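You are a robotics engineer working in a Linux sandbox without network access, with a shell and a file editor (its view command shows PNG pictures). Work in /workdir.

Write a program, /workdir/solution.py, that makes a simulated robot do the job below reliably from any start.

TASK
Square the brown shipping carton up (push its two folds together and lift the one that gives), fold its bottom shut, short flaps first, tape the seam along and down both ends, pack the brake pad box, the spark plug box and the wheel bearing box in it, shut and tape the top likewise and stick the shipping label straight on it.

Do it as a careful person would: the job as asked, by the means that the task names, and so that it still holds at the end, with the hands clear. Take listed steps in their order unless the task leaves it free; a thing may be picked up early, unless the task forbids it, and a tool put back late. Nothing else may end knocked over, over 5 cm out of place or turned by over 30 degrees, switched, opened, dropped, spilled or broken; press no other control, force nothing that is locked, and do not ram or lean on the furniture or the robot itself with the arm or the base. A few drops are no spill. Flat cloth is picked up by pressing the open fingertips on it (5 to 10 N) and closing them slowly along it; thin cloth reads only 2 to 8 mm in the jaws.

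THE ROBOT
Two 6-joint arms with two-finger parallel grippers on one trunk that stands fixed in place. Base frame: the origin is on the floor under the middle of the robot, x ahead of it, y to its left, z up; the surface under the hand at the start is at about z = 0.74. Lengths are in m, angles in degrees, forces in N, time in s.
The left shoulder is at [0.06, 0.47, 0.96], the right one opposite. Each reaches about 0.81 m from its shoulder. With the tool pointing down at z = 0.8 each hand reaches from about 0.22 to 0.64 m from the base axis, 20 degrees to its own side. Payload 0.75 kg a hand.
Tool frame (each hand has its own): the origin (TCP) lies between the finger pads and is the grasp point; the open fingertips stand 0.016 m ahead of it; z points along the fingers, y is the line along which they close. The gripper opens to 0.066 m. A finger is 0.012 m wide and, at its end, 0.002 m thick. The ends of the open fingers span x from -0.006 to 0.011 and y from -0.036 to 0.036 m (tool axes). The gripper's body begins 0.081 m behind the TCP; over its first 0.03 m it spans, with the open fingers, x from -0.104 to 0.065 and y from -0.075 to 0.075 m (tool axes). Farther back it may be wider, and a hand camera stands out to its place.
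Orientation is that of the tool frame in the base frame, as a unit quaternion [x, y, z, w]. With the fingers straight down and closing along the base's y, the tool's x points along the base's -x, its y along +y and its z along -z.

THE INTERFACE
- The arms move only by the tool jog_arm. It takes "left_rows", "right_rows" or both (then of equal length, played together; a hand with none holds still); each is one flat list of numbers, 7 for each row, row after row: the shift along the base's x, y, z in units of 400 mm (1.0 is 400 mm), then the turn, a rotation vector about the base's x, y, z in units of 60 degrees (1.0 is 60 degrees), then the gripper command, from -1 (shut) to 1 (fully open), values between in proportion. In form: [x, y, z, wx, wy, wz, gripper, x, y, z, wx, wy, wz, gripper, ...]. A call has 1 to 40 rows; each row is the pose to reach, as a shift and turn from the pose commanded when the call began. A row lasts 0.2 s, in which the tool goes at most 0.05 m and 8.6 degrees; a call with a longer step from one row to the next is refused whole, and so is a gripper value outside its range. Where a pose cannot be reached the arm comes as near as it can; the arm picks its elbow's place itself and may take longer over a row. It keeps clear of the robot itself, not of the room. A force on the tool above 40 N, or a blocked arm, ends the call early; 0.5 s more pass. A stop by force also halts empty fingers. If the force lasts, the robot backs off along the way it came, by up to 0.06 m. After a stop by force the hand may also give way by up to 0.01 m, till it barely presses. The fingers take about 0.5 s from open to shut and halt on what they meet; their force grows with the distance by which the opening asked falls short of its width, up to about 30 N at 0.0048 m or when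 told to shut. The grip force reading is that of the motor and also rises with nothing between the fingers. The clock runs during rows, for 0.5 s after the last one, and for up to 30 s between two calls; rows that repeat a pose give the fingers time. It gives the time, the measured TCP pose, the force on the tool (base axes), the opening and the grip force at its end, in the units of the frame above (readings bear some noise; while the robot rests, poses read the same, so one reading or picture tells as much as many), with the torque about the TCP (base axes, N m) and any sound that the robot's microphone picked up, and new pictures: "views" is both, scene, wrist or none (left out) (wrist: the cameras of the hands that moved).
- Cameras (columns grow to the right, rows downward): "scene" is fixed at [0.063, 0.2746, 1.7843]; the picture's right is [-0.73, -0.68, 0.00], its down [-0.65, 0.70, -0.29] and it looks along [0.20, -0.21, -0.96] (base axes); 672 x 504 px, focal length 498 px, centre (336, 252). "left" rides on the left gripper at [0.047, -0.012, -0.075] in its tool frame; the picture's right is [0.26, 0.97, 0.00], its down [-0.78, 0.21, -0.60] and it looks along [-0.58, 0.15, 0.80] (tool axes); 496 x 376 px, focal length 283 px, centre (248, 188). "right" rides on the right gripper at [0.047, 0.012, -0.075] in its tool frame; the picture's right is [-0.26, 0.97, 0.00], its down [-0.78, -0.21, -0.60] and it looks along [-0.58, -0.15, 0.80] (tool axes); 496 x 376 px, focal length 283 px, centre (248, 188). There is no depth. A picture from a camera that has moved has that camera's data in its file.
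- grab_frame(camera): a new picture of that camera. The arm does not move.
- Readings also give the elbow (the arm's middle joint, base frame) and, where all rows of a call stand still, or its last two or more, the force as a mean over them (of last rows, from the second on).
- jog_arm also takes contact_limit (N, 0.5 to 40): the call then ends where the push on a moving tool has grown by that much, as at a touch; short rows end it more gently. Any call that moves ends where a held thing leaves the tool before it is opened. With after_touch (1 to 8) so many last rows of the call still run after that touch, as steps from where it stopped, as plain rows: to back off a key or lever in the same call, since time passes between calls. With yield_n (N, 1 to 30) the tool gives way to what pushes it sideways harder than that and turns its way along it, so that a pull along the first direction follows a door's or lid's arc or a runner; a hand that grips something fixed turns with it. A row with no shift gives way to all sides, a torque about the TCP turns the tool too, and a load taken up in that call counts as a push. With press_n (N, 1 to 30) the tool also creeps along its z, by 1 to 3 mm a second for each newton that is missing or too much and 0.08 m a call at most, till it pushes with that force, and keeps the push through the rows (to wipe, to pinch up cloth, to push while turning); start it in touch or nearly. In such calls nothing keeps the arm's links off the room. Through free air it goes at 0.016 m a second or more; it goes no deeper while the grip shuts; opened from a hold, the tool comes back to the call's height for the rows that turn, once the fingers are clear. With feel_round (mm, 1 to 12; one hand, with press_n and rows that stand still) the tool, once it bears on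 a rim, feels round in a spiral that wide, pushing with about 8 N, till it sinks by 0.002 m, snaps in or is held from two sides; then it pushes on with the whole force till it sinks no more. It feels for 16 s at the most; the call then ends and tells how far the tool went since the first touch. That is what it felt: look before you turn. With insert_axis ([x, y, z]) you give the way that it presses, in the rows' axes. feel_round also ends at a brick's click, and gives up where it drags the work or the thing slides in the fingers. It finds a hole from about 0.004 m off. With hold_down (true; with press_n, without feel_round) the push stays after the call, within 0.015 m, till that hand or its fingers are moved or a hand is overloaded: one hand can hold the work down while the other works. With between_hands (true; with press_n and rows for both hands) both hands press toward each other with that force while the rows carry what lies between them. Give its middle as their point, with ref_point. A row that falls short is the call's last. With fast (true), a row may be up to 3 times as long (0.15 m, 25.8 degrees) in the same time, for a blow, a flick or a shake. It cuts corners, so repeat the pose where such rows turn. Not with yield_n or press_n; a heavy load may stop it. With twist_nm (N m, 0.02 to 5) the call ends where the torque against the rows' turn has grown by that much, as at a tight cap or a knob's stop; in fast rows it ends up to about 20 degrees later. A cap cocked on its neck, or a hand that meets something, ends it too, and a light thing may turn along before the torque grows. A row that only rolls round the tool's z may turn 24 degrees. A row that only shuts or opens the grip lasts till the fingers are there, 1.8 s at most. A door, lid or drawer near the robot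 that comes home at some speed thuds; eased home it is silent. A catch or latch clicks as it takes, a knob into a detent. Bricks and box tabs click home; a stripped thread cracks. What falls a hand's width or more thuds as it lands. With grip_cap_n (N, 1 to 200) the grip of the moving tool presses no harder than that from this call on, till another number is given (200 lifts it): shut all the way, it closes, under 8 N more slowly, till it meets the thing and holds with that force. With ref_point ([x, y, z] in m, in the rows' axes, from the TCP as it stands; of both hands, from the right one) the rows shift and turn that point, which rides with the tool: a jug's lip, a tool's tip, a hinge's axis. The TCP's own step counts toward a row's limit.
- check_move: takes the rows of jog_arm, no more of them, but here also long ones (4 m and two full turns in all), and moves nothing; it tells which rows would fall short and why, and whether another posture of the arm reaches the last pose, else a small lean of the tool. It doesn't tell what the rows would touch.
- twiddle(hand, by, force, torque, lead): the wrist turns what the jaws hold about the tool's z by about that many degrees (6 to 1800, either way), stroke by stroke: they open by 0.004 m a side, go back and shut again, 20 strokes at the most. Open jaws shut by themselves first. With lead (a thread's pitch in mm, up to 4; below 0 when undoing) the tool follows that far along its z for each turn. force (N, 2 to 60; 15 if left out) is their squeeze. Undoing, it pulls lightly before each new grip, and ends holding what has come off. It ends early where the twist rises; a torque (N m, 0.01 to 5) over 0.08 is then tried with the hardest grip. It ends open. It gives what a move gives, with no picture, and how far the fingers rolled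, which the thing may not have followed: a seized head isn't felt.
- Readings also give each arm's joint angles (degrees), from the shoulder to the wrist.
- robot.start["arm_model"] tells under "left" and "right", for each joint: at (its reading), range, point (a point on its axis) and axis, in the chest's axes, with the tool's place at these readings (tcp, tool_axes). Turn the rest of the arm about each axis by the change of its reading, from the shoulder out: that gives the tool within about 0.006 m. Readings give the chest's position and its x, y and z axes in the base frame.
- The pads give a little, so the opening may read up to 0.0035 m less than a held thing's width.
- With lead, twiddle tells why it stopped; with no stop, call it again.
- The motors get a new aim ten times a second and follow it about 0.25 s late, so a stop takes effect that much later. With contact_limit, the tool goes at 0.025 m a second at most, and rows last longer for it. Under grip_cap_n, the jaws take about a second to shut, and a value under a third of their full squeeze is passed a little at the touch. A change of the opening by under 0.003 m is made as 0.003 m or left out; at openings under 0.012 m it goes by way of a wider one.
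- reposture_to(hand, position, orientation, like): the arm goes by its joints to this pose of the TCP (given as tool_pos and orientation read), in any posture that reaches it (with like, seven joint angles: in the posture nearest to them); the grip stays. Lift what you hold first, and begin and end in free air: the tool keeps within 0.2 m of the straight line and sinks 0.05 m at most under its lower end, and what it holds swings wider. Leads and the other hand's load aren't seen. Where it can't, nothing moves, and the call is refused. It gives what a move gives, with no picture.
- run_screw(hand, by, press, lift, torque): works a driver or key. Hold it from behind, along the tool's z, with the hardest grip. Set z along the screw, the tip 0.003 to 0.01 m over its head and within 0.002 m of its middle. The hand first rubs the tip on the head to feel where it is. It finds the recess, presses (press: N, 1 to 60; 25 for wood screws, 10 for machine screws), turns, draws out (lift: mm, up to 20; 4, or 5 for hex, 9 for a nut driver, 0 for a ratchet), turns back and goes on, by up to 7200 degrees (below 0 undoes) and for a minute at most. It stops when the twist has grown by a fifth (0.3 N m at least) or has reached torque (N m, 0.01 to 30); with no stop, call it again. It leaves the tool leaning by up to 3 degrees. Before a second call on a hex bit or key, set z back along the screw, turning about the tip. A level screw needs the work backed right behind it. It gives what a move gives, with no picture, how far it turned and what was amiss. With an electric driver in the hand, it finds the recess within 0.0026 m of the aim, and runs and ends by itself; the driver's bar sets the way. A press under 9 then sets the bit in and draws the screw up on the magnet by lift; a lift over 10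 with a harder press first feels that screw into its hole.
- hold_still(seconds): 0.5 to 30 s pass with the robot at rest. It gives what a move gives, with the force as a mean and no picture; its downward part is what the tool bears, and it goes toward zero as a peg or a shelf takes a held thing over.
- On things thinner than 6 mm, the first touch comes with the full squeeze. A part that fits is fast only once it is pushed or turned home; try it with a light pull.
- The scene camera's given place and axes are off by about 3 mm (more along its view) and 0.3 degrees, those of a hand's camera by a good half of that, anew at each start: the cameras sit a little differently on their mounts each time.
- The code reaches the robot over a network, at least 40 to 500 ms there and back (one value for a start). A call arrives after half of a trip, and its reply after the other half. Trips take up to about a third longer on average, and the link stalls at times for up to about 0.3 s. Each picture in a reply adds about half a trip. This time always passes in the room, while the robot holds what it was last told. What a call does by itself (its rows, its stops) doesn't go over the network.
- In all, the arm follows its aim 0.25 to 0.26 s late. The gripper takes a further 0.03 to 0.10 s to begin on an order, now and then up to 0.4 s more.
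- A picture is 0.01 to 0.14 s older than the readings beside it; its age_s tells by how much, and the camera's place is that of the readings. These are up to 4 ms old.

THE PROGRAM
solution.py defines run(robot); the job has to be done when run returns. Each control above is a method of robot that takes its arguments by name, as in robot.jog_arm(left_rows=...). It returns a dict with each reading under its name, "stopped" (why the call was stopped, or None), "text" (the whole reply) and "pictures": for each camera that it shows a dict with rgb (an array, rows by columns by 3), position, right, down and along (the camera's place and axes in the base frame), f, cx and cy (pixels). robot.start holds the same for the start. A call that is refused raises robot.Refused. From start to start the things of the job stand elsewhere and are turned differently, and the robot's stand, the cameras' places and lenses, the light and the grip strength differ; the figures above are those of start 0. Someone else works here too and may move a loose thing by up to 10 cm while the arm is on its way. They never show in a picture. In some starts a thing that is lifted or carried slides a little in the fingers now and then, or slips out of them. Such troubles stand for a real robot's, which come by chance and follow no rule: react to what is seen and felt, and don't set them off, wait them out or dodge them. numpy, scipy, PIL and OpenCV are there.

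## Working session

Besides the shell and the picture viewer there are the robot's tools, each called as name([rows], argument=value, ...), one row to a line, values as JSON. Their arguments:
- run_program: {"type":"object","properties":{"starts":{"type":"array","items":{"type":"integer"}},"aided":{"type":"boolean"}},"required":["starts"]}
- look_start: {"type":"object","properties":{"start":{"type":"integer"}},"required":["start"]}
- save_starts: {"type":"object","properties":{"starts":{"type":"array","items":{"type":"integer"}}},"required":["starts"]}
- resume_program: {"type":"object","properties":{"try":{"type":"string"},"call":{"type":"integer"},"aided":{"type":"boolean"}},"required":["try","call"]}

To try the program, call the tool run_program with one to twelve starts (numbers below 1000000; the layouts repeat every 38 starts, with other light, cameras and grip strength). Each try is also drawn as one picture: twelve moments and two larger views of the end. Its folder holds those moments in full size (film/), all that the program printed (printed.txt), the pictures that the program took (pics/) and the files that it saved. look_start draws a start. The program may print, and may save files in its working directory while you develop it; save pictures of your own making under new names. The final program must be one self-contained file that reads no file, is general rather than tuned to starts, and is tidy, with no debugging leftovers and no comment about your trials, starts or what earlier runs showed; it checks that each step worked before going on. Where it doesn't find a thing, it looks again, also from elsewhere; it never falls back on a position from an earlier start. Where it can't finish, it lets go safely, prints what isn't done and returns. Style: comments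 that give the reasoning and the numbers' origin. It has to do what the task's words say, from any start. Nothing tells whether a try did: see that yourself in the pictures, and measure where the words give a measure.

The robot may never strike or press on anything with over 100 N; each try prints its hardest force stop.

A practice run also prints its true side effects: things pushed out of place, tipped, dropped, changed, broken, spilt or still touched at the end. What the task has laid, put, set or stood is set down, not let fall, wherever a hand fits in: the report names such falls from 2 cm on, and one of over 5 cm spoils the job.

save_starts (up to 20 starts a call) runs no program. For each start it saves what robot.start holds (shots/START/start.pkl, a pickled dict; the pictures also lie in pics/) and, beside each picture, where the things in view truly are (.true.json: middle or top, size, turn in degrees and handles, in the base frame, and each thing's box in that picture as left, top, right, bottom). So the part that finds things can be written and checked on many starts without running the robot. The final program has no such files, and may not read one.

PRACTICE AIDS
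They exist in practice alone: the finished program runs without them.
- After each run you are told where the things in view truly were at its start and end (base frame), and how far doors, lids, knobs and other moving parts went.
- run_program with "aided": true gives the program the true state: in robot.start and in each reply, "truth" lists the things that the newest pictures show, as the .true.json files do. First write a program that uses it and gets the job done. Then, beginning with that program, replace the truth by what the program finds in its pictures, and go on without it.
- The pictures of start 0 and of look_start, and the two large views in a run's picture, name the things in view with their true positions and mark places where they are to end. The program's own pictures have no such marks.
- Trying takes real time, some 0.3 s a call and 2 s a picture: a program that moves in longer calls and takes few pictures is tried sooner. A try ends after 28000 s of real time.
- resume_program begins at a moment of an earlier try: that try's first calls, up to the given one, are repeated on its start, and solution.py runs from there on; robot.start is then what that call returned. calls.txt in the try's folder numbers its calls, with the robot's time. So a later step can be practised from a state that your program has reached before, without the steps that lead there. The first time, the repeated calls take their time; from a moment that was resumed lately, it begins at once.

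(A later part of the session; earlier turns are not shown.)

```bash
cd /workdir; cat src/p1_arms.py
```

```text
import functools
import math
import re

import cv2
import numpy as np
from scipy import ndimage, optimize
from scipy.spatial.transform import Rotation

X, Y, Z = np.eye(3)
TABLE = 0.74
OPEN = 0.066


class Trouble(Exception):
    """A step did not go as it should."""


class Halted(Trouble):
    """The robot ended a move early."""


# ------------------------------------------------------------------ geometry

def unit(v):
    return np.asarray(v, float) / np.linalg.norm(v)


def rot(axis, degrees):
    return Rotation.from_rotvec(unit(axis) * math.radians(degrees)).as_matrix()


def sin(degrees):
    return math.sin(math.radians(degrees))


def cos(degrees):
    return math.cos(math.radians(degrees))


def heading(degrees):
    return np.array([cos(degrees), sin(degrees), 0.0])


def azimuth(v):
    return math.degrees(math.atan2(v[1], v[0]))


def wrap(degrees, period=360.0):
    return (degrees + period / 2) % period - period / 2


def turn_between(a, b):
    """Rotation vector, in degrees, that takes orientation a to b."""
    return np.degrees(Rotation.from_matrix(b @ a.T).as_rotvec())


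def turned(axes, by):
    return Rotation.from_rotvec(np.radians(by)).as_matrix() @ axes


DOWN = np.diag([-1.0, 1.0, -1.0])
TIP = np.array([0.0, 0.0, 0.0155])      # the ends of the shut fingers, in the tool frame


def tilt(toward, lean, roll=0.0):
    """Fingers leaning off straight down so that they point toward an azimuth.
    Roll 0: jaws side by side, camera underneath; +-90: one jaw over the other."""
    return rot(Z, toward) @ rot(Y, -lean) @ DOWN @ rot(Z, roll)


def at(point, axes, offset=TIP):
    """The tool pose that puts a point of the tool at a place."""
    return np.asarray(point, float) - axes @ offset, axes


def jaw(axes, toward, back=0.0, opening=OPEN):
    """The tool-frame place of the end of that open finger which lies toward a direction;
    with back, of a point that far up its outer face, which slopes by 24 degrees."""
    return np.array([0, (opening / 2 + 0.445 * back) * np.sign(axes[:, 1] @ toward), TIP[2] - back])


# ------------------------------------------------------------------ the arms

# Link lengths and joint ranges as robot.start["arm_model"] gives them.
UPPER, FORE, HAND, ELBOW_OFFSET = 0.3059, 0.300, 0.1998, 11.31
REACH = UPPER + FORE - 0.013        # of the wrist, short of a straight elbow
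JOINT_RANGE = np.array([[-175, 175], [-104, 70], [2, 178], [-175, 175], [-105, 126], [-175, 175]])
# How far each joint stays behind its command by friction (degrees) and how far it gives
# (degrees per N m). These and the weights in Arm.sag are fitted to the joints' readings.
FRICTION = np.array([0.27, 0.50, 0.42, 0.11, 0.11, 0.28])
SOFTNESS = np.array([0.82, 0.30, 0.30, 0.75, 0.30, 2.0])


def joint_room(q):
    return np.minimum(q - JOINT_RANGE[:, 0], JOINT_RANGE[:, 1] - q).min()


class Arm:
    """One arm's readings, and a model of it that tells which command brings the tool to a pose
    with a given push. The joints are so soft (up to 6 mm for each newton) that a push is best
    made by adding the joints' give to the command."""

    def __init__(self, name, reading):
        self.name = name
        self.side = 1 if name == 'left' else -1
        self.shoulder = np.array([0.06, 0.47 * self.side, 0.96])
        self.read(reading)
        self.grip = self.width
        self.slack = np.zeros(6)
        self.push = np.zeros(3)         # the force that the tool is to exert,
        self.contact = TIP              # at this point of the tool
        self.load, self.load_at = 0.0, np.zeros(3)
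        self.holding = None
        self.learn()

    def read(self, reading):
        self.pos = np.array(reading[self.name + '_tool_pos'], float)
        self.axes = Rotation.from_quat(reading[self.name + '_orientation']).as_matrix()
        self.force = np.array(reading[self.name + '_wrist_force'], float)
        self.width = reading[self.name + '_width']
        q = np.delete(reading[self.name + '_joint angles'], 2).astype(float)
        q[[0, 3, 5]] *= -self.side      # the left arm counts its rolling joints the other way
        self.joints = self.inverse(self.pos, self.axes, q)

    def point(self):
        return self.pos + self.axes @ self.contact

    def lag(self):
        """How far the contact point stays behind its aim."""
        return self.aim[0] + self.aim[1] @ self.contact - self.point()

    def forward(self, q):
        waist = rot(Z, q[0])
        fore = waist @ rot(Y, q[1] + q[2])
        axes = fore @ rot(Z, q[3]) @ rot(Y, q[4]) @ rot(Z, q[5])
        elbow = self.shoulder + UPPER * (waist @ rot(Y, q[1] + ELBOW_OFFSET))[:, 2]
        return elbow + FORE * fore[:, 2] + HAND * axes[:, 2], axes

    def inverse(self, pos, axes, near=None):
        w = pos - HAND * axes[:, 2] - self.shoulder
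        d = min(np.linalg.norm(w), UPPER + FORE - 1e-6)
        waist = azimuth(w)
        pitch = math.degrees(math.atan2(math.hypot(w[0], w[1]), w[2]))
        upper = pitch - math.degrees(math.acos((UPPER ** 2 + d * d - FORE ** 2) / (2 * UPPER * d)))
        fore = pitch + math.degrees(math.acos((FORE ** 2 + d * d - UPPER ** 2) / (2 * FORE * d)))
        m = (rot(Z, waist) @ rot(Y, fore)).T @ axes
        wrist = np.degrees([math.atan2(m[1, 2], m[0, 2]), math.acos(np.clip(m[2, 2], -1, 1)),
                            math.atan2(m[2, 1], -m[2, 0])])
        if near is not None:            # the wrist reaches each orientation in two ways
            both = [near[3:] + wrap(c - near[3:]) for c in (wrist, wrist * [1, -1, 1] + [180, 0, 180])]
            wrist = min(both, key=lambda c: np.abs(c - near[3:]).sum())
        return np.r_[waist, upper - ELBOW_OFFSET, fore - upper + ELBOW_OFFSET, wrist]

    def within_reach(self, pos, axes, *rest, about=np.zeros(3)):
        """The same pose, with the hand leaning about one of its points till the wrist can get there."""
        for _ in range(100):
            wrist = pos - HAND * axes[:, 2] - self.shoulder
            if np.linalg.norm(wrist) <= REACH:
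                break
            pos, axes = at(pos + axes @ about, rot(np.cross(axes[:, 2], wrist), 0.5) @ axes, about)
        return (pos, axes, *rest)

    def posture(self, poses):
        """The joint angles for the first of these poses from which the arm can follow them all,
        and the room in degrees that is left to the joints' ends on the way."""
        q = self.inverse(*poses[0][:2])
        choices = []
        for first in (q, np.r_[q[:3], wrap(q[3:] * [1, -1, 1] + [180, 0, 180])]):
            now, room = first, np.inf
            for pose in poses:
                now = self.inverse(*pose[:2], now)
                room = min(room, joint_room(now))
            choices.append((first, room))
        return min(choices, key=lambda c: abs(c[0][3]) + 50 * max(0, 8 - c[1]))

    def sag(self, q):
        """Degrees to add to each joint to make up for the arm's weight."""
        upper, fore, roll, bend = q[1] + ELBOW_OFFSET, q[1] + q[2], q[3], q[4]
        elbow, wrist = UPPER * sin(upper), FORE * sin(fore)
        hand = HAND * (sin(fore) * cos(bend) + cos(fore) * cos(roll) * sin(bend))
        return np.array([0, -2.9 * elbow - 1.8 * wrist - 1.3 * hand, -1.8 * wrist - 1.0 * hand,
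                         2.5 * HAND * sin(fore) * sin(roll) * sin(bend),
                         -1.6 * HAND * (cos(fore) * sin(bend) + sin(fore) * cos(roll) * cos(bend)), 0])

    def levers(self, q, offset):
        """Metres that a point of the tool moves for a radian of each joint."""
        places = np.array([pos + axes @ offset for pos, axes in map(self.forward, q + 0.01 * np.eye(7, 6, -1))])
        return (places[1:] - places[0]) / math.radians(0.01)

    def give(self):
        """Metres that the contact point gives for each newton, as a matrix."""
        levers = self.levers(self.joints, self.contact)
        return levers.T @ np.diag(np.radians(SOFTNESS)) @ levers

    def lead(self, q, slack, push):
        """The command under which the joints come to rest at q."""
        q = q + self.sag(q) + slack
        if push.any():
            q = q + SOFTNESS * (self.levers(q, self.contact) @ push)
        if self.load:
            q = q + SOFTNESS * self.levers(q, self.load_at)[:, 2] * self.load
        return self.forward(q)

    def follow(self, pos, axes, before):
        """The joint angles for the next pose of a path. With the wrist nearly straight, its two rolling
        joints would whirl against each other, and the robot gives up. One can stand in for the other
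        there, so they are kept slow and off their ends at the cost of a slight turn of the hand."""
        q = self.inverse(pos, axes, before)
        pace, limit = 8 + abs(q[4]), 172 - 30 / (1 + abs(q[4]))
        roll = np.clip(q[3], before[3] - pace, before[3] + pace)
        last = q[5] + (q[3] - roll) * cos(q[4])
        roll = np.clip(roll + (last - np.clip(last, -limit, limit)) * cos(q[4]), -limit, limit)
        eased = np.r_[q[:3], roll, q[4] * cos(q[3] - roll), np.clip(q[5] + (q[3] - roll) * cos(q[4]), -limit, limit)]
        eased = np.clip(eased, *(JOINT_RANGE + [2, -2]).T)
        if not np.allclose(eased, q): CLIPS.append((self.name, np.round(q), np.round(eased)))  # DEBUG
        return q if np.allclose(eased, q) else self.shift_to(pos, eased)

    def steps(self, path):
        """Commands for a dense path of (pos, axes, opening, push)."""
        before, slack, out = self.inverse(*self.aim, self.joints), self.slack, []
        for pos, axes, grip, push in path:
            q = self.follow(pos, axes, before)
            slack = np.clip(slack + 15 * (q - before), -FRICTION, FRICTION)
            before = q
            out.append((*self.lead(q, slack, push), grip, push, slack, self.forward(q)))
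        return out

    def shift_to(self, pos, q):
        """Bring the tool to a place by the shoulder and elbow alone, keeping off their ends and
        keeping the wrist from over the shoulder, where the arm would whirl round."""
        now = q.copy()
        for _ in range(6):
            pos = pos + max(0, 0.09 - UPPER * sin(now[1] + ELBOW_OFFSET) - FORE * sin(now[1] + now[2])) * heading(now[0])
            levers = self.levers(now, np.zeros(3))[:3]
            now[:3] += np.degrees(np.linalg.solve(levers @ levers.T + 0.002 * np.eye(3), levers @ (pos - self.forward(now)[0])))
            now = np.clip(now, np.minimum(q, JOINT_RANGE[:, 0] + 20), np.maximum(q, JOINT_RANGE[:, 1] - 20))
        return now

    def way_to(self, pos, q):
        """Poses that take the tool to a place in a straight line while the wrist's joints turn
        evenly to those of q. Unlike an even turn of the tool, this can pass a straight wrist."""
        start = self.inverse(*self.aim, self.joints)
        count = math.ceil(max(np.abs(q - start).sum() / 9, np.linalg.norm(pos - self.aim[0]) / 0.04, 1))
        return [self.forward(self.shift_to(self.aim[0] + f * (pos - self.aim[0]), start + f * (q - start)))
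                for f in np.arange(1, count + 1) / count]

    def learn(self):
        """In free air, whatever is left between aim and reading is an error in the estimate of
        the robot's command, from which all rows count."""
        self.command = self.lead(self.joints, self.slack, self.push)
        self.aim = (self.pos, self.axes)

    def rebase(self):
        """After a stop the robot takes the measured pose as its command."""
        self.command = self.aim = (self.pos, self.axes)
        self.push = np.zeros(3)
        self.slack = np.clip(-self.sag(self.joints), -FRICTION, FRICTION)


class Rig:
    """Moves both arms along waypoints (pos, axes, opening, push); None keeps a value."""

    def __init__(self, robot):
        self.robot = robot
        self.left, self.right = self.arms = Arm('left', robot.start), Arm('right', robot.start)
        self.heard = []
        self.time = robot.start['time_s']  # DEBUG

    def note(self, reading):
        for arm in self.arms:
            arm.read(reading)
        self.heard += re.findall(r'\w+', ' '.join(re.findall(r'heard: (.*)', reading['text'])))
        self.time = reading['time_s']  # DEBUG
        remark(reading)  # DEBUG

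    def move(self, paths, speed=0.15, turn=35.0, touching=False, wait=0, **options):
        paths = {a: [w] if isinstance(w, tuple) else list(w) for a, w in paths.items()}
        dense = {a: [] for a in paths}
        now = {a: (*a.aim, a.grip, a.push) for a in paths}
        for i in range(max(map(len, paths.values()))):
            goal = {a: tuple(old if new is None else np.asarray(new, float)
                             for old, new in zip(now[a], (*w[min(i, len(w) - 1)], None, None, None)))
                    for a, w in paths.items()}
            turns = {a: turn_between(now[a][1], goal[a][1]) for a in paths}
            seconds = max(max(np.linalg.norm(goal[a][0] - now[a][0]) / speed, np.linalg.norm(turns[a]) / turn,
                              np.linalg.norm(goal[a][3] - now[a][3]) / 15) for a in paths)
            count = max(1, math.ceil(seconds / 0.2 - 1e-6))
            for a in paths:
                for f in np.arange(1, count + 1) / count:
                    pos, grip, push = (now[a][k] + f * (goal[a][k] - now[a][k]) for k in (0, 2, 3))
                    dense[a].append(a.within_reach(pos, turned(now[a][1], f * turns[a]), grip, push))
            now = goal
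        self.play({a: a.steps(dense[a] + dense[a][-1:] * wait) for a in paths}, options)
        if not touching:
            for a in paths:
                a.learn()

    def play(self, wanted, options, patience=4):
        clips()  # DEBUG
        steps, last = {a: [] for a in wanted}, {a: a.command for a in wanted}
        for row in zip(*wanted.values()):       # a row may be 0.05 m and 8.6 degrees long
            row = dict(zip(wanted, row))
            turns = {a: turn_between(last[a][1], row[a][1]) for a in row}
            count = max(math.ceil(max(np.linalg.norm(row[a][0] - last[a][0]) / 0.049,
                                      np.linalg.norm(turns[a]) / 8.5, 0.1)) for a in row)
            for a in row:
                steps[a] += [(last[a][0] + f * (row[a][0] - last[a][0]), turned(last[a][1], f * turns[a]), *row[a][2:])
                             for f in np.arange(1, count + 1) / count]
            last = row
        total, first = len(next(iter(steps.values()))), 0
        while first < total:
            end = first + 1                     # a call takes 40 rows, and turns of under 180 degrees
            while end < min(total, first + 40) and all(
                    np.linalg.norm(turn_between(a.command[1], steps[a][end][1])) < 170 for a in steps):
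                end += 1
            rows = {a.name + '_rows': [float(x) for pos, axes, grip, *_ in steps[a][first:end]
                                       for x in (*(pos - a.command[0]) / 0.4, *turn_between(a.command[1], axes) / 60,
                                                 np.clip(2 * grip / OPEN - 1, -1, 1))] for a in steps}
            reading = self.robot.jog_arm(**rows, **options)
            self.note(reading)
            short = re.search(r'(left|right) hand out of reach.*?row (\d+).*', reading['text'])
            if short:
                end = first + int(short.group(2))
            for a in steps:
                pos, axes, a.grip, a.push, a.slack, a.aim = steps[a][end - 1]
                a.command = (pos, axes)
            if reading['stopped']:
                for a in steps:
                    a.rebase()
                why = str(reading['stopped'])
                if 'left the tool' not in why or any(a.holding and a.name + ' hand' in why for a in steps):
                    raise Halted(why)
                row = first + int(re.search(r'row (\d+)', why).group(1)) - 1        # nothing was meant to be held
                return self.play({a: steps[a][min(row, total - 1):] for a in steps}, options, patience)
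            if short:                           # that ended the call; the rows after it may well be reached
                getattr(self, short.group(1)).learn()
                if not patience:
                    raise Halted(short.group())
                return self.play({a: steps[a][end:] for a in steps}, options, patience - 1)
            first = end

    def travel(self, goals):
        """Go through free air to the first of each arm's poses, in a posture that suits them all."""
        goals = {a: [a.within_reach(*pose) for pose in ([g] if isinstance(g, tuple) else g)] for a, g in goals.items()}
        postures = {a: a.posture(g)[0] for a, g in goals.items()}
        self.move({a: [(*pose, *g[0][2:3]) for pose in a.way_to(g[0][0], postures[a])] for a, g in goals.items()},
                  speed=0.25, turn=42)
        for a, q in postures.items():
            if abs(q[4]) > 15 and abs(a.joints[3] - q[3]) > 90:     # the wrist went round the other way
                print('REPOSTURE', a.name, np.round(a.joints), np.round(q))  # DEBUG
                self.note(self.robot.reposture_to(
                    hand=a.name, position=a.command[0].tolist(), orientation=Rotation.from_matrix(a.command[1]).as_quat().tolist(),
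                    like=np.insert(q * [-a.side, 1, 1, -a.side, 1, -a.side], 2, 0).tolist()))
                a.learn()

    def place(self, paths, within=0.0012, **options):
        """Move through free air, and correct until the readings are on the last waypoint."""
        self.move(paths, **options)
        goals = {a: (w if isinstance(w, tuple) else w[-1])[:2] for a, w in paths.items()}
        for _ in range(3):
            off = {a: g for a, g in goals.items() if np.linalg.norm(g[0] - a.pos) > within}
            if off:
                self.move(off)
        if any(np.linalg.norm(g[0] - a.pos) > 0.01 for a, g in goals.items()):
            raise Halted('a hand does not get to its place')

    def grip(self, arm, opening, newtons=200):
        self.move({arm: (None, None, opening)}, touching=True, wait=6 if newtons < 200 else 4, grip_cap_n=newtons)

    def wait(self, seconds):
        self.note(self.robot.hold_still(seconds=seconds))

    def look(self, camera='scene'):
        reading = self.robot.grab_frame(camera=camera)
        self.last = reading  # DEBUG
        return reading['pictures'][camera]
```

```bash
cd /workdir; cat src/p2_things.py src/p3_eyes.py
```

```text
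# ------------------------------------------------------------------ the things

# The carton, measured in pictures: half the distances between its hinges, the height of its
# walls, the depth of its flaps and the thickness of its board.
HALF_LONG, HALF_WIDE, WALL, FLAP, BOARD = 0.120, 0.085, 0.101, 0.086, 0.004
# Heights of the long flaps' hinges while it stands on its open top flaps, and on its shut bottom.
BOTTOM_UP, UPRIGHT = TABLE + FLAP + WALL + 0.0005, TABLE + WALL + 0.002
FLOOR = TABLE + 2 * BOARD
BOXES = {'brake pad box': (0.082, 0.052, 0.030), 'spark plug box': (0.088, 0.044, 0.024),
         'wheel bearing box': (0.054, 0.054, 0.024)}
FLAT_SPAN, FLAT_DEPTH = HALF_LONG + HALF_WIDE, WALL / 2 + FLAP     # half its size while it lies flat
LABEL, FEEDER, FEEDER_BEHIND = (0.114, 0.076), (0.118, 0.120, 0.075), 0.026
# The tape gun lies on its side plate. Its frame: x from the handle to the head, z up.
GUN_MIDDLE = TABLE + 0.029
GUN_GRIP, GUN_ROLLER, GUN_WEIGHT = np.array([-0.042, -0.017, -0.002]), np.array([0.1415, -0.0485, 0]), 3.3
GUN_HUB, HUB_RADIUS, ROLL_RADIUS, ROLLER_RADIUS, TAPE_WIDTH = np.array([0.037, 0.008]), 0.037, 0.055, 0.012, 0.048


class Spot:
    """Where a thing stands: its middle and the azimuth of its length. Called with distances
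    along it and across it and a height, it gives that point."""

    def __init__(self, centre, yaw):
        self.centre, self.yaw = np.array([centre[0], centre[1], 0.0]), yaw
        self.u, self.v = heading(yaw), heading(yaw + 90)

    def __call__(self, along, across, height):
        return self.centre + along * self.u + across * self.v + height * Z

    def __repr__(self):  # DEBUG
        return f'({self.centre[0]:.4f},{self.centre[1]:.4f},{self.yaw:.1f})'  # DEBUG

    def moved(self, along, across=0.0, turn=0.0):
        return Spot(self(along, across, 0), self.yaw + turn)

    def toward(self, other, share):
        return Spot(self.centre + share * (other.centre - self.centre), self.yaw + share * (other.yaw - self.yaw))

    def facing(self, yaw, period=180):
        """The same place, named by that one of its equal turns which is nearest to yaw."""
        return Spot(self.centre, yaw + wrap(self.yaw - yaw, period))


def on_flap(carton, out, hinge, angle, radius, gap=BOARD):
    """A point just outside the flap on the side toward out, and the flap's normal there.
    The angle counts inward from upright. The short flaps hinge one board lower."""
    short = abs(out @ carton.u) > 0.5
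    normal = sin(angle) * Z + cos(angle) * out
    point = carton(0, 0, hinge - BOARD * short) + (HALF_LONG if short else HALF_WIDE) * out
    return point + radius * (cos(angle) * Z - sin(angle) * out) + gap * normal, normal


def corners(x, y, z):
    return np.array(np.meshgrid(x, y, z)).reshape(3, -1).T


def hand_shape(opening):
    """Points on the hand, in the tool frame: the tapering fingers, their rail, the motor and
    the two lumps beside it."""
    fingers = [corners([-0.006 - 0.25 * b, 0.002, 0.009 + 0.25 * b], np.outer([-1, 1], [opening / 2, opening / 2 + 0.003 + 0.42 * b]),
                       [TIP[2] - b]) for b in np.linspace(0, 0.07, 6)]
    return np.vstack(fingers + [corners([-0.025, 0, 0.025], np.linspace(-0.075, 0.075, 7), [-0.081, -0.106]),
                                corners([-0.104, -0.082, -0.06], [-0.021, 0.021], [-0.105, -0.135]),
                                corners([0.037, 0.062], [-0.025, 0, 0.025], [-0.065, -0.088]),
                                corners([-0.032, 0.032], [-0.032, 0.032], [-0.14, -0.18, -0.225])])


class Block:
    """A box-shaped obstacle."""

    def __init__(self, spot, length, width, top, foot=TABLE):
        self.middle = spot(0, 0, (top + foot) / 2)
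        self.axes = np.c_[spot.u, spot.v, Z]
        self.half = np.array([length, width, top - foot]) / 2

    def distance(self, points):
        """From the nearest of these points; below zero inside."""
        beyond = np.abs((points - self.middle) @ self.axes) - self.half
        return (np.linalg.norm(np.maximum(beyond, 0), axis=-1) + np.minimum(beyond.max(axis=-1), 0)).min()


# The robot's own platform ends at x = 0.16 and z = 0.83, and the robot keeps its hands 21 mm off it.
PLATFORM = Block(Spot((-0.119, 0), 0), 0.6, 1.6, 0.845)


def blocks(name, spot):
    """The room that a thing takes up."""
    if name in BOXES:
        return [Block(spot, *BOXES[name][:2], TABLE + BOXES[name][2])]
    if name == 'label':
        return [Block(spot, *LABEL, TABLE + FEEDER[2], TABLE + FEEDER[2] - 0.002),
                Block(spot.moved(FEEDER_BEHIND), *FEEDER[:2], TABLE + FEEDER[2])]
    top = 2 * GUN_MIDDLE - TABLE
    return [Block(spot.moved(-0.089, -0.017), 0.128, 0.024, GUN_MIDDLE + 0.013), Block(spot.moved(0.12, -0.03), 0.07, 0.066, top)] + [
        Block(spot.moved(*GUN_HUB, turn), 0.104, 0.058, top) for turn in (0, 60, 120)]


def clearance(points, obstacles):
    return min(block.distance(points) for block in obstacles)


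def hand_points(pos, axes, opening=OPEN, *_):
    return pos + hand_shape(opening) @ axes.T


# ------------------------------------------------------------------ seeing

# Colours as the logarithms of red over green, blue over green and green, less those of the green
# table. That takes out the light and each camera's cast. Read off pictures of the things.
TONES = {'table': [(0, 0, 0), (0, 0, -0.8)], 'card': [(0.43, -0.08, -0.15), (0.42, -0.06, -0.8)], 'tape': [(0.63, -0.36, -0.3)],
         'red': [(1.15, 0.14, -0.8), (0.7, 0.2, -0.2)], 'yellow': [(0.36, -0.95, 0.3), (0.28, -0.5, 0.2)],
         'blue': [(-0.3, 0.8, -0.5), (0.0, 0.55, -0.1)], 'white': [(0.21, 0.24, 0.5)], 'dark': [(0.2, 0.28, -0.8)]}
BOX_COLOURS = {'brake pad box': 'red', 'spark plug box': 'yellow', 'wheel bearing box': 'blue'}


class View:
    """A picture, sorted by colour, with its camera."""

    def __init__(self, picture):
        self.eye = np.array(picture['position'], float)
        self.axes = np.array([picture[k] for k in ('right', 'down', 'along')], float)
        self.focal, self.middle = picture['f'], np.array([picture['cx'], picture['cy']]) - 0.5
        logs = np.log(cv2.GaussianBlur(np.asarray(picture['rgb'], np.float32), (0, 0), 0.7) + 4)
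        tone = np.dstack([logs[..., 0] - logs[..., 1], logs[..., 2] - logs[..., 1], logs[..., 1]])
        sample = tone[::4, ::4].reshape(-1, 3)
        sample = sample[sample[:, 2] > 3.6]
        green = sample[:, 0] + 0.5 * sample[:, 1] + 0.5 * np.abs(sample[:, 1] - sample[:, 0] + 0.16)
        table = np.median(sample[green < np.percentile(green, 12)], axis=0)
        for _ in range(2):
            table = np.median(sample[np.linalg.norm(sample[:, :2] - table[:2], axis=1) < 0.12], axis=0)
        self.tone = tone - table
        self.rgb = np.asarray(picture['rgb'])  # DEBUG
        self.unlike = {name: np.min([np.linalg.norm((self.tone - t) * [1, 1, 0.25], axis=2) for t in tones], axis=0)
                       for name, tones in TONES.items()}

    def mask(self, *names):
        """For each pixel, from 0 to 1, how far it has one of these colours rather than another."""
        own = np.min([self.unlike[n] for n in names], axis=0)
        other = np.min([d for n, d in self.unlike.items() if n not in names], axis=0)
        return np.clip(0.5 + (other - own) / 0.3, 0, 1).astype(np.float32)

    def pixels(self, points):
        seen = (points - self.eye) @ self.axes.T
        return self.middle + self.focal * seen[..., :2] / np.maximum(seen[..., 2:], 0.01)

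    def sample(self, mask, points):
        return lookup(mask, self.pixels(points))

    def plan(self, mask, spot, along, across, height):
        """The mask as seen from straight above, on a grid of distances from a spot."""
        return self.sample(mask, spot(0, 0, height) + np.multiply.outer(along, spot.u)[:, None] + np.multiply.outer(across, spot.v))

    def search(self, parts, turns):
        """The spot at which a thing matches best, and how well, from 0 to 1. Each part is a mask,
        the height at which it lies, and a function that tells whether a place is on it or in the
        margin round it (1 and -1)."""
        step, origin = 0.005, Spot((0, 0), 0)
        xs, ys = np.arange(0.1, 0.85, step), np.arange(-0.7, 0.7, step)
        plans = [self.plan(mask, origin, xs, ys, height) for mask, height, _ in parts]
        x, y = np.mgrid[-56:57, -56:57] * step
        best = -np.inf, None
        for yaw in turns:
            score = 0
            for plan, (_, _, shape) in zip(plans, parts):
                kernel = shape(x * cos(yaw) + y * sin(yaw), y * cos(yaw) - x * sin(yaw))
                kernel = (kernel > 0) / np.sum(kernel > 0) - (kernel < 0) / max(np.sum(kernel < 0), 1)
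                score = score + cv2.filter2D(plan, -1, kernel, borderType=cv2.BORDER_CONSTANT) / len(parts)
            i, j = np.unravel_index(score.argmax(), score.shape)
            best = max(best, (score[i, j], Spot((xs[i], ys[j]), yaw)), key=lambda b: b[0])
        return best[::-1]

    def outline(self, bodies, hidden=np.zeros(3)):
        """Points on the outline of convex bodies, each given by its corners: the two corners
        that a point lies between, how far along, and the outward normal in the picture.
        The side that faces in the direction hidden is left out."""
        cover, rows, first = np.zeros(self.tone.shape[:2], np.float32), [], 0
        for body in bodies:
            seen = self.pixels(body)
            hull = cv2.convexHull(seen.astype(np.float32), returnPoints=False)[:, 0]
            cv2.fillConvexPoly(cover, np.int32(np.clip(seen[hull], -2000, 2000) * 16), 1, shift=4)
            for a, b in zip(hull, np.roll(hull, 1)):
                run = seen[b] - seen[a]
                count = min(int(np.linalg.norm(run) / 2.5), 40)
                for share in (np.arange(count) + 0.5) / max(count, 1):
                    normal = unit([run[1], -run[0]])
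                    normal *= np.sign(normal @ (seen[a] - seen.mean(axis=0)))
                    rows.append((first + a, first + b, share, *normal, *(seen[a] + share * run + 2 * normal)))
            first += len(body)
        rows = np.array(rows).reshape(-1, 7)
        rows = rows[(lookup(1 - cover, rows[:, 5:]) > 0.5) & (rows[:, 3:5] @ self.axes[:2] @ hidden < 0.3)]
        return rows[:, 0].astype(int), rows[:, 1].astype(int), rows[:, 2:3], rows[:, 3:5]

    def fit(self, mask, bodies, guess, spread, reach, **options):
        """Shift the figures of bodies(*figures) till the outline lies on the mask's edges. Spread is
        how far each figure may be off; reach, in m, how far edges are sought at first. Gives the
        figures and the share of the outline that was found where it should be."""
        figures, guess, spread = np.array(guess, float), np.array(guess, float), np.array(spread, float)
        scale = self.focal / np.linalg.norm(np.vstack(bodies(*figures)).mean(axis=0) - self.eye)
        for window in np.geomspace(max(reach * scale, 3), 2.5, 6):
            a, b, share, normals = self.outline(bodies(*figures), **options)
            if len(a) < 10:
                return figures, 0.0

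            def places(figures):
                points = np.vstack(bodies(*figures))
                return self.pixels(points[a] + share * (points[b] - points[a]))

            offsets, now = np.arange(-window - 2, window + 2.1, 0.25), places(figures)
            profile = lookup(mask, now[:, None] + offsets[:, None] * normals[:, None])
            step = ndimage.correlate1d(profile, np.r_[np.linspace(0, 1, 8), 0, np.linspace(-1, 0, 8)] / 4, axis=1)[:, 8:-8]
            found = offsets[8:-8][(step - 0.25 * np.abs(offsets[8:-8]) / window).argmax(axis=1)]
            good = step.max(axis=1) > 0.4
            edges = now + found[:, None] * normals

            def misses(figures):
                return np.r_[((places(figures) - edges) * normals).sum(axis=1)[good], (figures - guess) / spread]

            figures = optimize.least_squares(misses, figures, x_scale=spread, loss='cauchy', f_scale=window / 3, max_nfev=8).x
        return figures, np.sum(np.abs(misses(figures)[:-len(figures)]) < 1.5) / len(a)

    def fit_pose(self, colours, bodies, point, spread, **options):
        """How far these bodies have to shift, and to turn about a point, to match the picture."""
        def moved(*figures):
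            return [point + figures[:3] + (body - point) @ turned(np.eye(3), figures[3:]).T for body in bodies]

        mask, best = self.mask(*colours), (None, -1)
        for first in [np.zeros(3)] + [0.022 * heading(a) for a in range(0, 360, 60)]:
            best = max(best, self.fit(mask, moved, np.r_[first, 0, 0, 0], spread, 0.02, **options), key=lambda fit: fit[1])
            if best[1] > 0.78:
                break
        figures, share = best
        print('close', np.round(figures[:3] * 1000), np.round(figures[3:], 1), round(share, 2))  # DEBUG
        keep(self, moved(*figures))  # DEBUG
        return figures[:3], figures[3:], share * (np.linalg.norm(figures[:3]) < 0.05)


def lookup(image, pixels):
    return ndimage.map_coordinates(image, np.moveaxis(pixels[..., ::-1], -1, 0), order=1)


def oblong(length, width, margin, along=0.0, across=0.0):
    def shape(x, y):
        beyond = np.maximum(np.abs(x - along) - length / 2, np.abs(y - across) - width / 2)
        return 2 * (beyond < 0) - 1 * (beyond < margin)
    return shape


def ring(inner, outer):
    def shape(x, y):
        radius = np.hypot(x - GUN_HUB[0], y - GUN_HUB[1])
        return 1 * ((radius >= inner) & (radius < outer))
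    return shape


def cuboid(spot, length, width, foot, top):
    return spot.centre + corners([-length / 2, length / 2], [-width / 2, width / 2], [foot, top]) @ rot(Z, spot.yaw).T


def lying_bodies(x, y, yaw, corner):
    """The carton on its side. The spot is the middle of the wall that lies on the table."""
    spot, rise = Spot((x, y), yaw), 2 * HALF_WIDE * (cos(corner) * X + sin(corner) * Z)
    base = corners([-HALF_LONG, HALF_LONG], [-FLAT_DEPTH, FLAT_DEPTH], [TABLE + BOARD])
    base[:, 0] += np.sign(base[:, 0]) * max(BOARD * sin(corner), 0.001)
    return [spot.centre + np.vstack([base - BOARD * sin(corner) * Z, base + rise + BOARD * sin(corner) * Z]) @ rot(Z, yaw).T]


def carton_bodies(spot, corner, hinge, short, long):
    """The four walls down to the table, and the upper flaps at their angles from upright."""
    side, end = spot.u, heading(spot.yaw + corner)
    bodies = []
    for out, half, run, length, angle, top in ((side, HALF_LONG, end, HALF_WIDE, short, hinge - BOARD),
                                               (end, HALF_WIDE, side, HALF_LONG, long, hinge)):
        for sign in (-1, 1):
            crease = spot(0, 0, top) + sign * (half + BOARD) * out + np.outer([-1, 1], (length + 0.002) * run)
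            bodies += [np.vstack([crease, crease + (TABLE - top) * Z]),
                       np.vstack([crease, crease + FLAP * (cos(angle) * Z - sin(angle) * sign * out)])]
    return bodies


def gun_bodies(x, y, yaw, rise=0.0):
    """The red parts of the gun: its handle and the hub of its roll."""
    spot = Spot((x, y), yaw)
    hub = np.array([spot(GUN_HUB[0] + HUB_RADIUS * cos(a), GUN_HUB[1] + HUB_RADIUS * sin(a), 0.796) for a in range(0, 360, 20)])
    return [cuboid(spot.moved(-0.089, -0.017), 0.128, 0.022, GUN_MIDDLE - 0.014, GUN_MIDDLE + 0.014) + rise * Z, hub + rise * Z]


def tape_bodies():
    """The roll, the tape that runs from it, and the roller, in the gun's frame from the roller."""
    def drum(centre, radius):
        return np.array([np.r_[centre[:2], z] + radius * heading(a) for a in range(0, 360, 15) for z in (-TAPE_WIDTH / 2, TAPE_WIDTH / 2)])

    roller = drum(GUN_ROLLER, ROLLER_RADIUS)
    return [body - GUN_ROLLER for body in (drum(GUN_HUB, ROLL_RADIUS), np.vstack([roller, drum(GUN_HUB + 0.05 * heading(45)[:2], 0.005)]))]


def find_lying(view):
    """The carton on its side, the angle between its walls, and how much of its outline fits."""
    card, best = view.mask('card'), (None, None, -1)
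    for corner in (2, 30, 60, 90, 115):
        rise, run = 2 * HALF_WIDE * sin(corner), 2 * HALF_WIDE * cos(corner)
        shape = oblong(2 * HALF_LONG + abs(run), 2 * FLAT_DEPTH, 0.025, run / 2)
        spot, _ = view.search([(card, TABLE + BOARD + rise / 2, shape)], range(-132, -47, 6))
        (x, y, yaw, found), share = view.fit(card, lying_bodies, (*spot.centre[:2], spot.yaw, corner), (0.03, 0.03, 10, 1 + corner / 4), 0.03)
        best = max(best, (Spot((x, y), yaw), max(found, 2), share), key=lambda b: b[2])
        if share > 0.82:
            break
    keep(view, lying_bodies(*best[0].centre[:2], best[0].yaw, best[1]))  # DEBUG
    return best


def find_standing(view, near, hinge, flaps):
    """The standing carton, the angle between its walls, and how much of its outline fits."""
    card, best = view.mask('card', 'tape'), (None, None, -1)

    def bodies(x, y, yaw, corner, long):
        return carton_bodies(Spot((x, y), yaw), corner, hinge, flaps[0], long)

    for along, across, turn in [(0, 0, 0), (0, 0, -20), (0, 0, 20), (0.05, 0, 0), (-0.05, 0, 0), (0, 0.05, 0), (0, -0.05, 0), (0, 0, -45), (0, 0, 45), (0, 0, 90)]:
        start = near.moved(along, across, turn)
        (x, y, yaw, corner, _), share = view.fit(card, bodies, (*start.centre[:2], start.yaw, 90, flaps[1]), (0.04, 0.04, 15, 12, 3), 0.04)
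        best = max(best, (Spot((x, y), yaw), corner, share), key=lambda b: b[2])
        if best[2] > 0.8:
            break
    view.fitted = carton_bodies(best[0], best[1], hinge, *flaps)  # DEBUG
    return best


def find_gun(view):
    red = view.mask('red')
    spot, match = view.search([(red, GUN_MIDDLE + 0.01, oblong(0.128, 0.026, 0.015, -0.089, -0.017)), (red, 0.796, ring(0, 0.035)),
                               (view.mask('tape'), 0.796, ring(0.041, 0.055))], range(-180, 180, 8))
    (x, y, yaw), share = view.fit(red, gun_bodies, (*spot.centre[:2], spot.yaw), (0.02, 0.02, 10), 0.012)
    return Spot((x, y), yaw), share * (match > 0.4)


def find_box(view, name):
    length, width, height = BOXES[name]
    own, printed = view.mask(BOX_COLOURS[name]), view.mask(BOX_COLOURS[name], 'white')
    spot, match = view.search([(own, TABLE + height, oblong(length, width, 0)), (printed, TABLE + height, oblong(length, width, 0.015)),
                               (view.mask('table'), TABLE + height, lambda x, y: 1 * (oblong(length, width, 0.02)(x, y) < 0))],
                              range(-90, 90, 10))
    (x, y, yaw), share = view.fit(printed, lambda x, y, yaw: [cuboid(Spot((x, y), yaw), length, width, TABLE, TABLE + height)],
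                                  (*spot.centre[:2], spot.yaw), (0.02, 0.02, 15), 0.012)
    return Spot((x, y), yaw), share * (match > 0.4)


def find_label(view):
    """Its yaw points from the end that stands out over the feeder to the other."""
    top, white = TABLE + FEEDER[2], view.mask('white')
    spot, match = view.search([(white, top, oblong(*LABEL, 0.02)), (view.mask('dark', 'white'), top, oblong(*FEEDER[:2], 0.03, FEEDER_BEHIND))],
                              range(-180, 180, 8))
    (x, y, yaw), share = view.fit(white, lambda x, y, yaw: [cuboid(Spot((x, y), yaw), *LABEL, top, top)],
                                  (*spot.centre[:2], spot.yaw), (0.02, 0.02, 10), 0.012)
    return Spot((x, y), yaw), share * (match > 0.4)


def find_thing(view, name):
    return find_gun(view) if name == 'gun' else find_label(view) if name == 'label' else find_box(view, name)


def find_table_edge(view):
    """The table's front edge runs along y."""
    xs = np.arange(0.1, 0.45, 0.002)
    green = view.plan(view.mask('table'), Spot((0, 0), 0), xs, np.arange(-0.55, 0.55, 0.005), TABLE).mean(axis=1)
    return xs[3 + (green[6:] - green[:-6]).argmax()]
```

```bash
cd /workdir; sed -n 1,330p src/p4_job.py
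```

```text
# ------------------------------------------------------------------ the job

GUN_SEAT = tilt(0, 44, 180)
OPEN_FLAPS, SHORT_SHUT, RESTING, SHUT = (0, 0), (94, 0), (94, 53), (94, 90)     # the short and long flaps' angles
# Opening the carton: the angle of its walls, the left hand's lean, and the newtons along it and down,
# which balance its creases (0.42 N m in all) and its weight.
OPENING = [(2, 22, 0, 0), (2, 22, 14, 0), (8, 24, 14, 1), (16, 27, 13, 1.5), (22, 30, 12, 2), (32, 39, 9, 1.5),
           (44, 48, 7, 1), (56, 45, 7, 1), (68, 36, 6, 1.5), (80, 30, 5, 3), (92, 31, 4, 8)]


class Job:
    def __init__(self, robot):
        self.rig = Rig(robot)
        self.left, self.right = self.arms = self.rig.arms
        self.things = {}        # where the loose things were last seen
        self.carton = self.corner = self.work = self.edge = self.gun_home = self.seat = None
        self.hinge = BOTTOM_UP

    def both(self, poses, steps, **options):
        """Move both hands through poses(*step), which gives a waypoint for each."""
        way = [poses(*step) for step in steps]
        self.rig.move({arm: [w[arm] for w in way] for arm in way[0]}, **{'touching': True, 'turn': 20, 'speed': 0.05, **options})

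    def rise(self, height, *arms):
        self.rig.move({arm: (np.r_[arm.aim[0][:2], max(arm.aim[0][2], height)], None, None, np.zeros(3))
                       for arm in arms or self.arms})

    def park(self, *arms):
        """From here the arms hide nothing on the table from the scene camera."""
        poses = {arm: (np.array([0.22, 0.58 * arm.side, 1.06]), tilt(35 * arm.side, 0), OPEN) for arm in arms or self.arms}
        away = {arm: pose for arm, pose in poses.items() if np.linalg.norm(arm.pos - pose[0]) > 0.03}
        if away:
            self.rig.travel(away)

    def obstacles(self, *but):
        return [block for name, spot in self.things.items() if name not in but for block in blocks(name, spot)]

    # -------------------------------------------------------------- looking

    def scene(self):
        """A picture of the table with the arms out of the way."""
        self.park()
        return View(self.rig.look())

    def survey(self):
        view = self.scene()
        self.edge = find_table_edge(view)
        # Here both arms reach every step of the work, and the carton does not tip over the table's edge.
        self.work = Spot((max(0.35, self.edge + 0.095), 0.005), -21)
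        for name in ('gun', 'label', *BOXES):
            self.locate(name, view)
        return view

    def locate(self, name, view=None):
        """Where a loose thing is now. What the scene camera can't see is sought with the hands'
        cameras, beginning where the likeliest match was."""
        spot, share = find_thing(view or self.scene(), name)
        self.report(name, spot, share)  # DEBUG
        outlooks = [np.array([x, y * side, 1.05]) for x, y in ((0.3, 0.25), (0.42, 0.25), (0.3, 0.42), (0.42, 0.42)) for side in (1, -1)]
        outlooks.sort(key=lambda place: np.linalg.norm(place + 0.05 * X - spot.centre))
        while share < 0.5:
            if not outlooks:
                raise Trouble(f'the {name} is not to be seen')
            arm = self.left if outlooks[0][1] > 0 else self.right
            self.park(*(a for a in self.arms if a is not arm))
            self.rig.travel({arm: (outlooks.pop(0), tilt(0, -10), OPEN)})
            spot, share = find_thing(View(self.rig.look(arm.name)), name)
            self.report(name, spot, share)  # DEBUG
        self.things[name] = spot
        return spot

    def look_closely(self, arm, colours, bodies, point):
        """Find a thing, given as its bodies where it is thought to be, with the camera of the hand that
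        is about to take it. That cancels the errors of the scene camera and of the arm's readings.
        Gives what to add to a point of the thing, and to its yaw, to get the hand's aim."""
        shift, turn, share = View(self.rig.look(arm.name)).fit_pose(colours, bodies, point, (0.03, 0.03, 0.006, 3, 3, 8))
        if share < 0.5:
            raise Trouble('it is not where it was seen')
        return arm.pos + (point + shift - arm.pos) @ turned(np.eye(3), turn) - point, turn[2]

    def find_carton(self, flaps, near=None, view=None):
        view = view or self.scene()
        spot, corner, share = find_standing(view, near or self.carton, self.hinge, flaps)
        keep(view, view.fitted)  # DEBUG
        self.report('carton', spot, share, corner)  # DEBUG
        if share < 0.55:
            raise Trouble('the carton does not stand as it should')
        self.carton, self.corner = spot, corner
        return spot

    # -------------------------------------------------------------- squaring

    def find_lying(self):
        spot, corner, share = find_lying(self.scene())
        self.report('lying', spot, share, corner)  # DEBUG
        if share < 0.5:
            raise Trouble('the carton is not to be seen on its side')
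        return spot, corner

    def square(self):
        self.survey()
        carton, corner = self.find_lying()
        for _ in range(2):
            goal = self.room_to_square(carton)
            if corner > 15 or goal is carton:
                break
            print('goal', goal)  # DEBUG
            self.slide_flat(carton, goal)
            carton, corner = self.find_lying()
        self.push_open(carton, corner)
        self.stand_up(*self.find_lying())

    def in_folds(self, carton, corner, lean, along=0, down=0, outside=0.0, raised=(0, 0)):
        """Poses with the outer fingertips in the grooves of the two folds, pushing toward each other.
        Once the rising wall meets the left hand's inner fingertip, that one takes over."""
        def rising(angle):
            return cos(angle) * carton.u + sin(angle) * Z

        # The left hand needs room to lean, so it shoves the carton to the right while that is still easy.
        low = carton(np.interp(corner, [20, 44], [0, np.clip(carton.centre[1] + 0.03, 0, 0.05)]) - HALF_LONG, 0, TABLE + 0.003)
        high = low + 2 * HALF_LONG * carton.u + 2 * HALF_WIDE * rising(corner)
        low = low + OPEN * (rising(max(lean, corner + 3.5)) - rising(lean))
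        poses = {}
        for arm, place, angle, up in zip(self.arms, (low, high), (lean, 18), raised):
            inward = arm.side * carton.u
            axes = tilt(azimuth(inward), angle, -90 * arm.side)
            poses[arm] = (*at(place - outside * inward + up * Z, axes, jaw(axes, -inward)), OPEN,
                          along * inward - down * (arm is self.right) * Z)
        return poses

    def room_to_square(self, carton):
        """The place near the flat carton's own at which the hands get at both folds."""
        @functools.cache
        def hands(y):
            """Their low points on the way, from the middle of a carton that lies so far to the left."""
            spot = Spot((0, y), 0)
            poses = [self.in_folds(spot, 2, 22, outside=0.02)] + [self.in_folds(spot, *step) for step in OPENING]
            points = np.vstack([hand_points(*pose) for both in poses for pose in both.values()]) - spot.centre
            return points[points[:, 2] < TABLE + 0.09]

        obstacles = self.obstacles()
        board = np.vstack([corners(np.linspace(-1, 1, 21), [-1, 1], [0]), corners([-1, 1], np.linspace(-1, 1, 15), [0])])
        board = board * [FLAT_SPAN, FLAT_DEPTH, 0] + [HALF_WIDE, 0, TABLE + 0.005]

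        def placed(spot, points):
            return spot.centre + points @ rot(Z, spot.yaw).T

        def cost(spot):
            edge = placed(spot, board)
            short = (max(0, 0.012 - clearance(placed(spot, hands(spot.centre[1])), obstacles))
                     + max(0, 0.010 - clearance(np.vstack([edge, placed(carton.toward(spot, 0.5), board)]), obstacles))
                     + max(0, edge[:, 0].max() - farthest) + max(0, self.edge - 0.02 - edge[:, 0].min()))
            awkward = max(0, 0.35 - spot.centre[0]) + max(0, abs(spot.centre[1] - 0.04) - 0.07)       # for the arms
            moved = np.linalg.norm(spot.centre - carton.centre) + 0.002 * abs(spot.yaw - carton.yaw)
            return short + 0.3 * awkward + 0.03 * moved + 0.003 * (moved > 0) + 0.0005 * max(0, abs(spot.yaw + 90) - 10)

        farthest = max(0.56, placed(carton, board)[:, 0].max())     # the leaflet's stand begins at 0.59
        self.cost = cost  # DEBUG
        return min([carton] + [Spot(carton.centre + [dx, dy, 0], yaw) for dx in np.arange(-5, 4) * 0.025
                               for dy in np.arange(-7, 8) * 0.012 for yaw in [carton.yaw, *range(-104, -75, 7)]], key=cost)

    def slide_flat(self, start, goal):
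        """The pads grip the board better than the table does, as long as the hands are upright."""
        def on_top(spot, height, newtons):
            return {arm: (*at(spot(HALF_WIDE - 0.12 * arm.side, 0, TABLE + height), tilt(spot.yaw + 90, 0)), OPEN, -newtons * Z)
                    for arm in self.arms}

        self.rig.travel(on_top(start, 0.12, 0))
        self.rig.place(on_top(start, 0.03, 0))
        self.both(on_top, [(start, 0.01, 0), (start, 0.01, 6)], speed=0.03)
        self.both(on_top, [(goal, 0.01, 6), (goal, 0.01, 0), (goal, 0.03, 0)], speed=0.04, turn=10)
        self.rise(TABLE + 0.15)

    def push_open(self, carton, corner):
        """Push the folds together while lifting the right one, and lean the carton on past square,
        for its creases spring back by about 44 degrees."""
        rig, left, right = self.rig, self.left, self.right

        def beside(outside, raised):
            return self.in_folds(carton, 2, 22, 0, 0, outside, raised)

        rig.travel(beside(0.02, (0.13, 0.13)))
        rig.place(beside(0.02, (0.015, 0.012)), speed=0.1)
        rig.move(beside(0.02, (-0.008, -0.016)), speed=0.02, touching=True)
        # Where the fingertips read when they are on the table tells their true height.
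        raised = [(arm.pos + arm.axes @ jaw(arm.axes, arm.side * Y))[2] - TABLE for arm in self.arms]
        print('table', np.round(raised, 4))  # DEBUG
        for outside in (0.016, 0.012, 0.008, 0.004):
            rig.move(beside(outside, raised), speed=0.02)

        def hold(*step):
            return self.in_folds(carton, *step, 0.002, raised)

        def lean_on(steps, speed):
            poses = [hold(corner, 0, *newtons)[right] for corner, *newtons in steps]
            rig.move({right: [right.within_reach(*pose, about=jaw(pose[1], carton.u)) for pose in poses]}, speed=speed, touching=True)

        for step in OPENING:
            self.both(hold, [step])
            if step[0] > 30: self.check(step[0])  # DEBUG
        # From here on the push down keeps the carton from sliding, and the left hand is in the way.
        rig.move({left: (left.aim[0] - 0.025 * carton.u, None, None, np.zeros(3))}, speed=0.04, touching=True)
        self.check('off')  # DEBUG
        rig.move({left: (left.aim[0] + 0.14 * Z - 0.075 * carton.u, None)})
        lean_on([(102, 3, 8), (112, 2, 8), (122, 1, 8), (135, 1, 8)], 0.05)
        self.check('deep')  # DEBUG
        rig.wait(20)
        lean_on([(122, 2, 6), (110, 2, 5), (98, 1, 4), (86, 1, 2), (76, 0, 0)], 0.08)
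        self.check('back')  # DEBUG
        self.rise(TABLE + 0.24)

    def stand_up(self, lying, corner):
        """A quarter turn between the hands sets the carton on its top flaps. The jaws lie aslant on
        the walls, which keeps the open carton from shearing."""
        start, end = lying.moved(0.1 * cos(corner), -0.021, 90), Spot((self.work.centre[0] + 0.07, -0.025), 0)
        self.quarter_turn(HALF_LONG, (start, 0.145, 32, 36, 5, 4), (end, 0.161, 122, 126, -5, -4))
        self.rise(BOTTOM_UP + FLAP + 0.03)
        self.find_carton(OPEN_FLAPS, end.moved(-0.054, 0, -90))

    # -------------------------------------------------------------- flaps

    def fold_short_flaps(self):
        """Both at once, so that the pushes cancel. A level push would shear the carton, whose
        corners are softer than the flaps' creases, so the fold is begun from above: the sloping
        back of a finger slides down the flap's edge. A crease springs back by 44 degrees, so the
        flaps are held well below level, or the long flaps would jam on them."""
        carton, rig, hinge = self.find_carton(OPEN_FLAPS), self.rig, self.hinge

        def hands(angle, lean, back=0.0, newtons=4, gap=BOARD):
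            """With back, the flap's edge lies that far up the finger; else the tip is on its face.
            The hands' rails pass each other only if the jaws are open or the hands lean outward."""
            poses, opening = {}, OPEN * (angle < 55)
            for arm in self.arms:
                out = -arm.side * carton.u
                point, normal = on_flap(carton, out, hinge, angle, FLAP if back else 0.055, gap)
                # Slanted by 13 degrees, the lump on the hand's side passes inside the upright long flap.
                axes = rot(carton.u, 13) @ tilt(azimuth(-out), lean, -90 * arm.side)
                push = -newtons * (unit(out + Z) if back else normal)
                poses[arm] = (*at(point, axes, jaw(axes, -out, back, opening)), opening, push)
            return poses

        plough = [(0, -12, 0.010, 0), (5, -12, 0.014, 3), (15, -12, 0.020, 3), (25, -12, 0.025, 3), (36, -12, 0, 3)]
        press = [(55, 12), (72, 16), (90, 17), (106, 16), (122, 14), (138, 9), (153, 2)]
        start = hands(0, -12, 0.01, 0, 0.02)
        rig.travel({arm: [(start[arm][0] + 0.04 * Z, start[arm][1], OPEN)] + [hands(*s)[arm] for s in press] for arm in self.arms})
        rig.place(start, speed=0.08)
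        self.both(hands, plough, speed=0.025)
        self.check('plough')  # DEBUG
        self.both(hands, press[:1], turn=10)
        self.check('shut')  # DEBUG
        self.both(hands, press[1:])
        self.check('deep')  # DEBUG
        rig.wait(14)
        self.both(hands, [(*s, 0, 0) for s in press[-2:0:-1]], speed=0.08)
        self.rise(hinge + FLAP + 0.05)
        self.check('short done')  # DEBUG

    def fold_long_flaps(self):
        """Both at once with the shut fingertips, and held shut long enough for the creases to set.
        They spring back to about 50 degrees, from where one hand can press both down."""
        carton, rig, hinge = self.find_carton(SHORT_SHUT), self.rig, self.hinge
        extra = {arm: np.zeros(3) for arm in self.arms}

        def hands(angle, radius, share=1.0, gap=BOARD):
            poses = {}
            for arm in self.arms:
                out = arm.side * carton.v
                point, normal = on_flap(carton, out, hinge, angle, radius, gap)
                axes = tilt(azimuth(-out) + 40 * (arm is self.left), np.interp(angle, [55, 82], [45, 50]))
                edge = TIP - 0.006 * np.clip(5 * axes[:, 0] @ normal, -1, 1) * X
                moment = 0.4 * min(angle / 44, 1)       # N m, as a crease resists
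                poses[arm] = (*at(point, axes, edge), 0.0, share * (extra[arm] - moment / radius * normal))
            return poses

        steps = [(10, 0.066), (20, 0.065), (30, 0.064), (42, 0.063), (55, 0.062), (70, 0.061), (82, 0.060), (90, 0.060)]
        rig.travel({arm: [hands(0, 0.125, 0, 0.035)[arm]] + [hands(*s)[arm] for s in steps] for arm in self.arms})
        rig.place(hands(0, 0.066, 0, 0.024), speed=0.08)
        self.both(hands, [(0, 0.066)], speed=0.02)
        for step in steps:
            self.both(hands, [step], speed=0.03 if step[0] < 60 else 0.05)
            self.check(step)  # DEBUG
            for arm in self.arms:       # creases differ: add the push that the hand's lag shows to be missing
                extra[arm] += 0.6 * np.linalg.solve(arm.give() + 0.001 * np.eye(3), arm.lag())
        rig.wait(14)
        self.both(hands, [(80, 0.06, 0.6), (65, 0.06, 0.25), (50, 0.06, 0), (30, 0.06, 0), (30, 0.075, 0, 0.03)])
        self.rise(hinge + FLAP + 0.05)
        self.check('long done')  # DEBUG

    # -------------------------------------------------------------- turning the carton

    def bring_to_work(self):
        """Pinch a long flap and move the carton by it. The hands reach the long flaps and the seam
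        only when the seam points away from the robot."""
        rig, hand = self.rig, self.right

        def pinch(carton, height, opening):
            return carton(0, -HALF_WIDE, self.hinge + height), tilt(carton.yaw + 180, 22), opening

        for _ in range(3):
            start = self.find_carton(OPEN_FLAPS)
            if np.linalg.norm(start.centre - self.work.centre) < 0.016 and abs(start.yaw - self.work.yaw) < 5:
                return
            # Dragging shears the carton; going a little too far and back undoes that.
            way = [pinch(start.toward(self.work, f), 0.0685, 0.0) for f in [*np.linspace(0, 1.2, 13), 1]]
            rig.travel({hand: [pinch(start, 0.135, OPEN)] + way})
            rig.place({hand: pinch(start, 0.0675, OPEN)}, speed=0.08)
            rig.grip(hand, 0)
            rig.move({hand: way}, turn=20, speed=0.05, touching=True)
            rig.grip(hand, 0.04)
            self.rise(self.hinge + 0.135, hand)
            self.carton = self.work
        self.find_carton(OPEN_FLAPS)

    def quarter_turn(self, half, first, last):
        """Clamp the carton between the hands, turn it and set it down. First and last are the grip's
        spot and height, the left and right hand's roll, and their pitches; the finger pads hold on
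        the walls only while they are within about 12 degrees of square to them."""
        def clamp(share, lift=0.0, gap=0.0, newtons=0):
            grip, poses = first[0].toward(last[0], share), {}
            rolls, pitches = np.reshape(np.array(first[2:]) * (1 - share) + np.array(last[2:]) * share, (2, 2))
            # Following this height, the edge over which the carton tips stays level.
            height = TABLE + first[1] * cos(90 * share) + last[1] * sin(90 * share) + lift
            for arm, roll, pitch in zip(self.arms, rolls, pitches):
                out = arm.side * grip.v
                axes = rot(grip.v, roll) @ tilt(azimuth(-out), 90) @ rot(Y, pitch)
                poses[arm] = (*at(grip(0, 0, height) + (half + BOARD + gap) * out, axes), OPEN, -newtons * out)
            return poses
```

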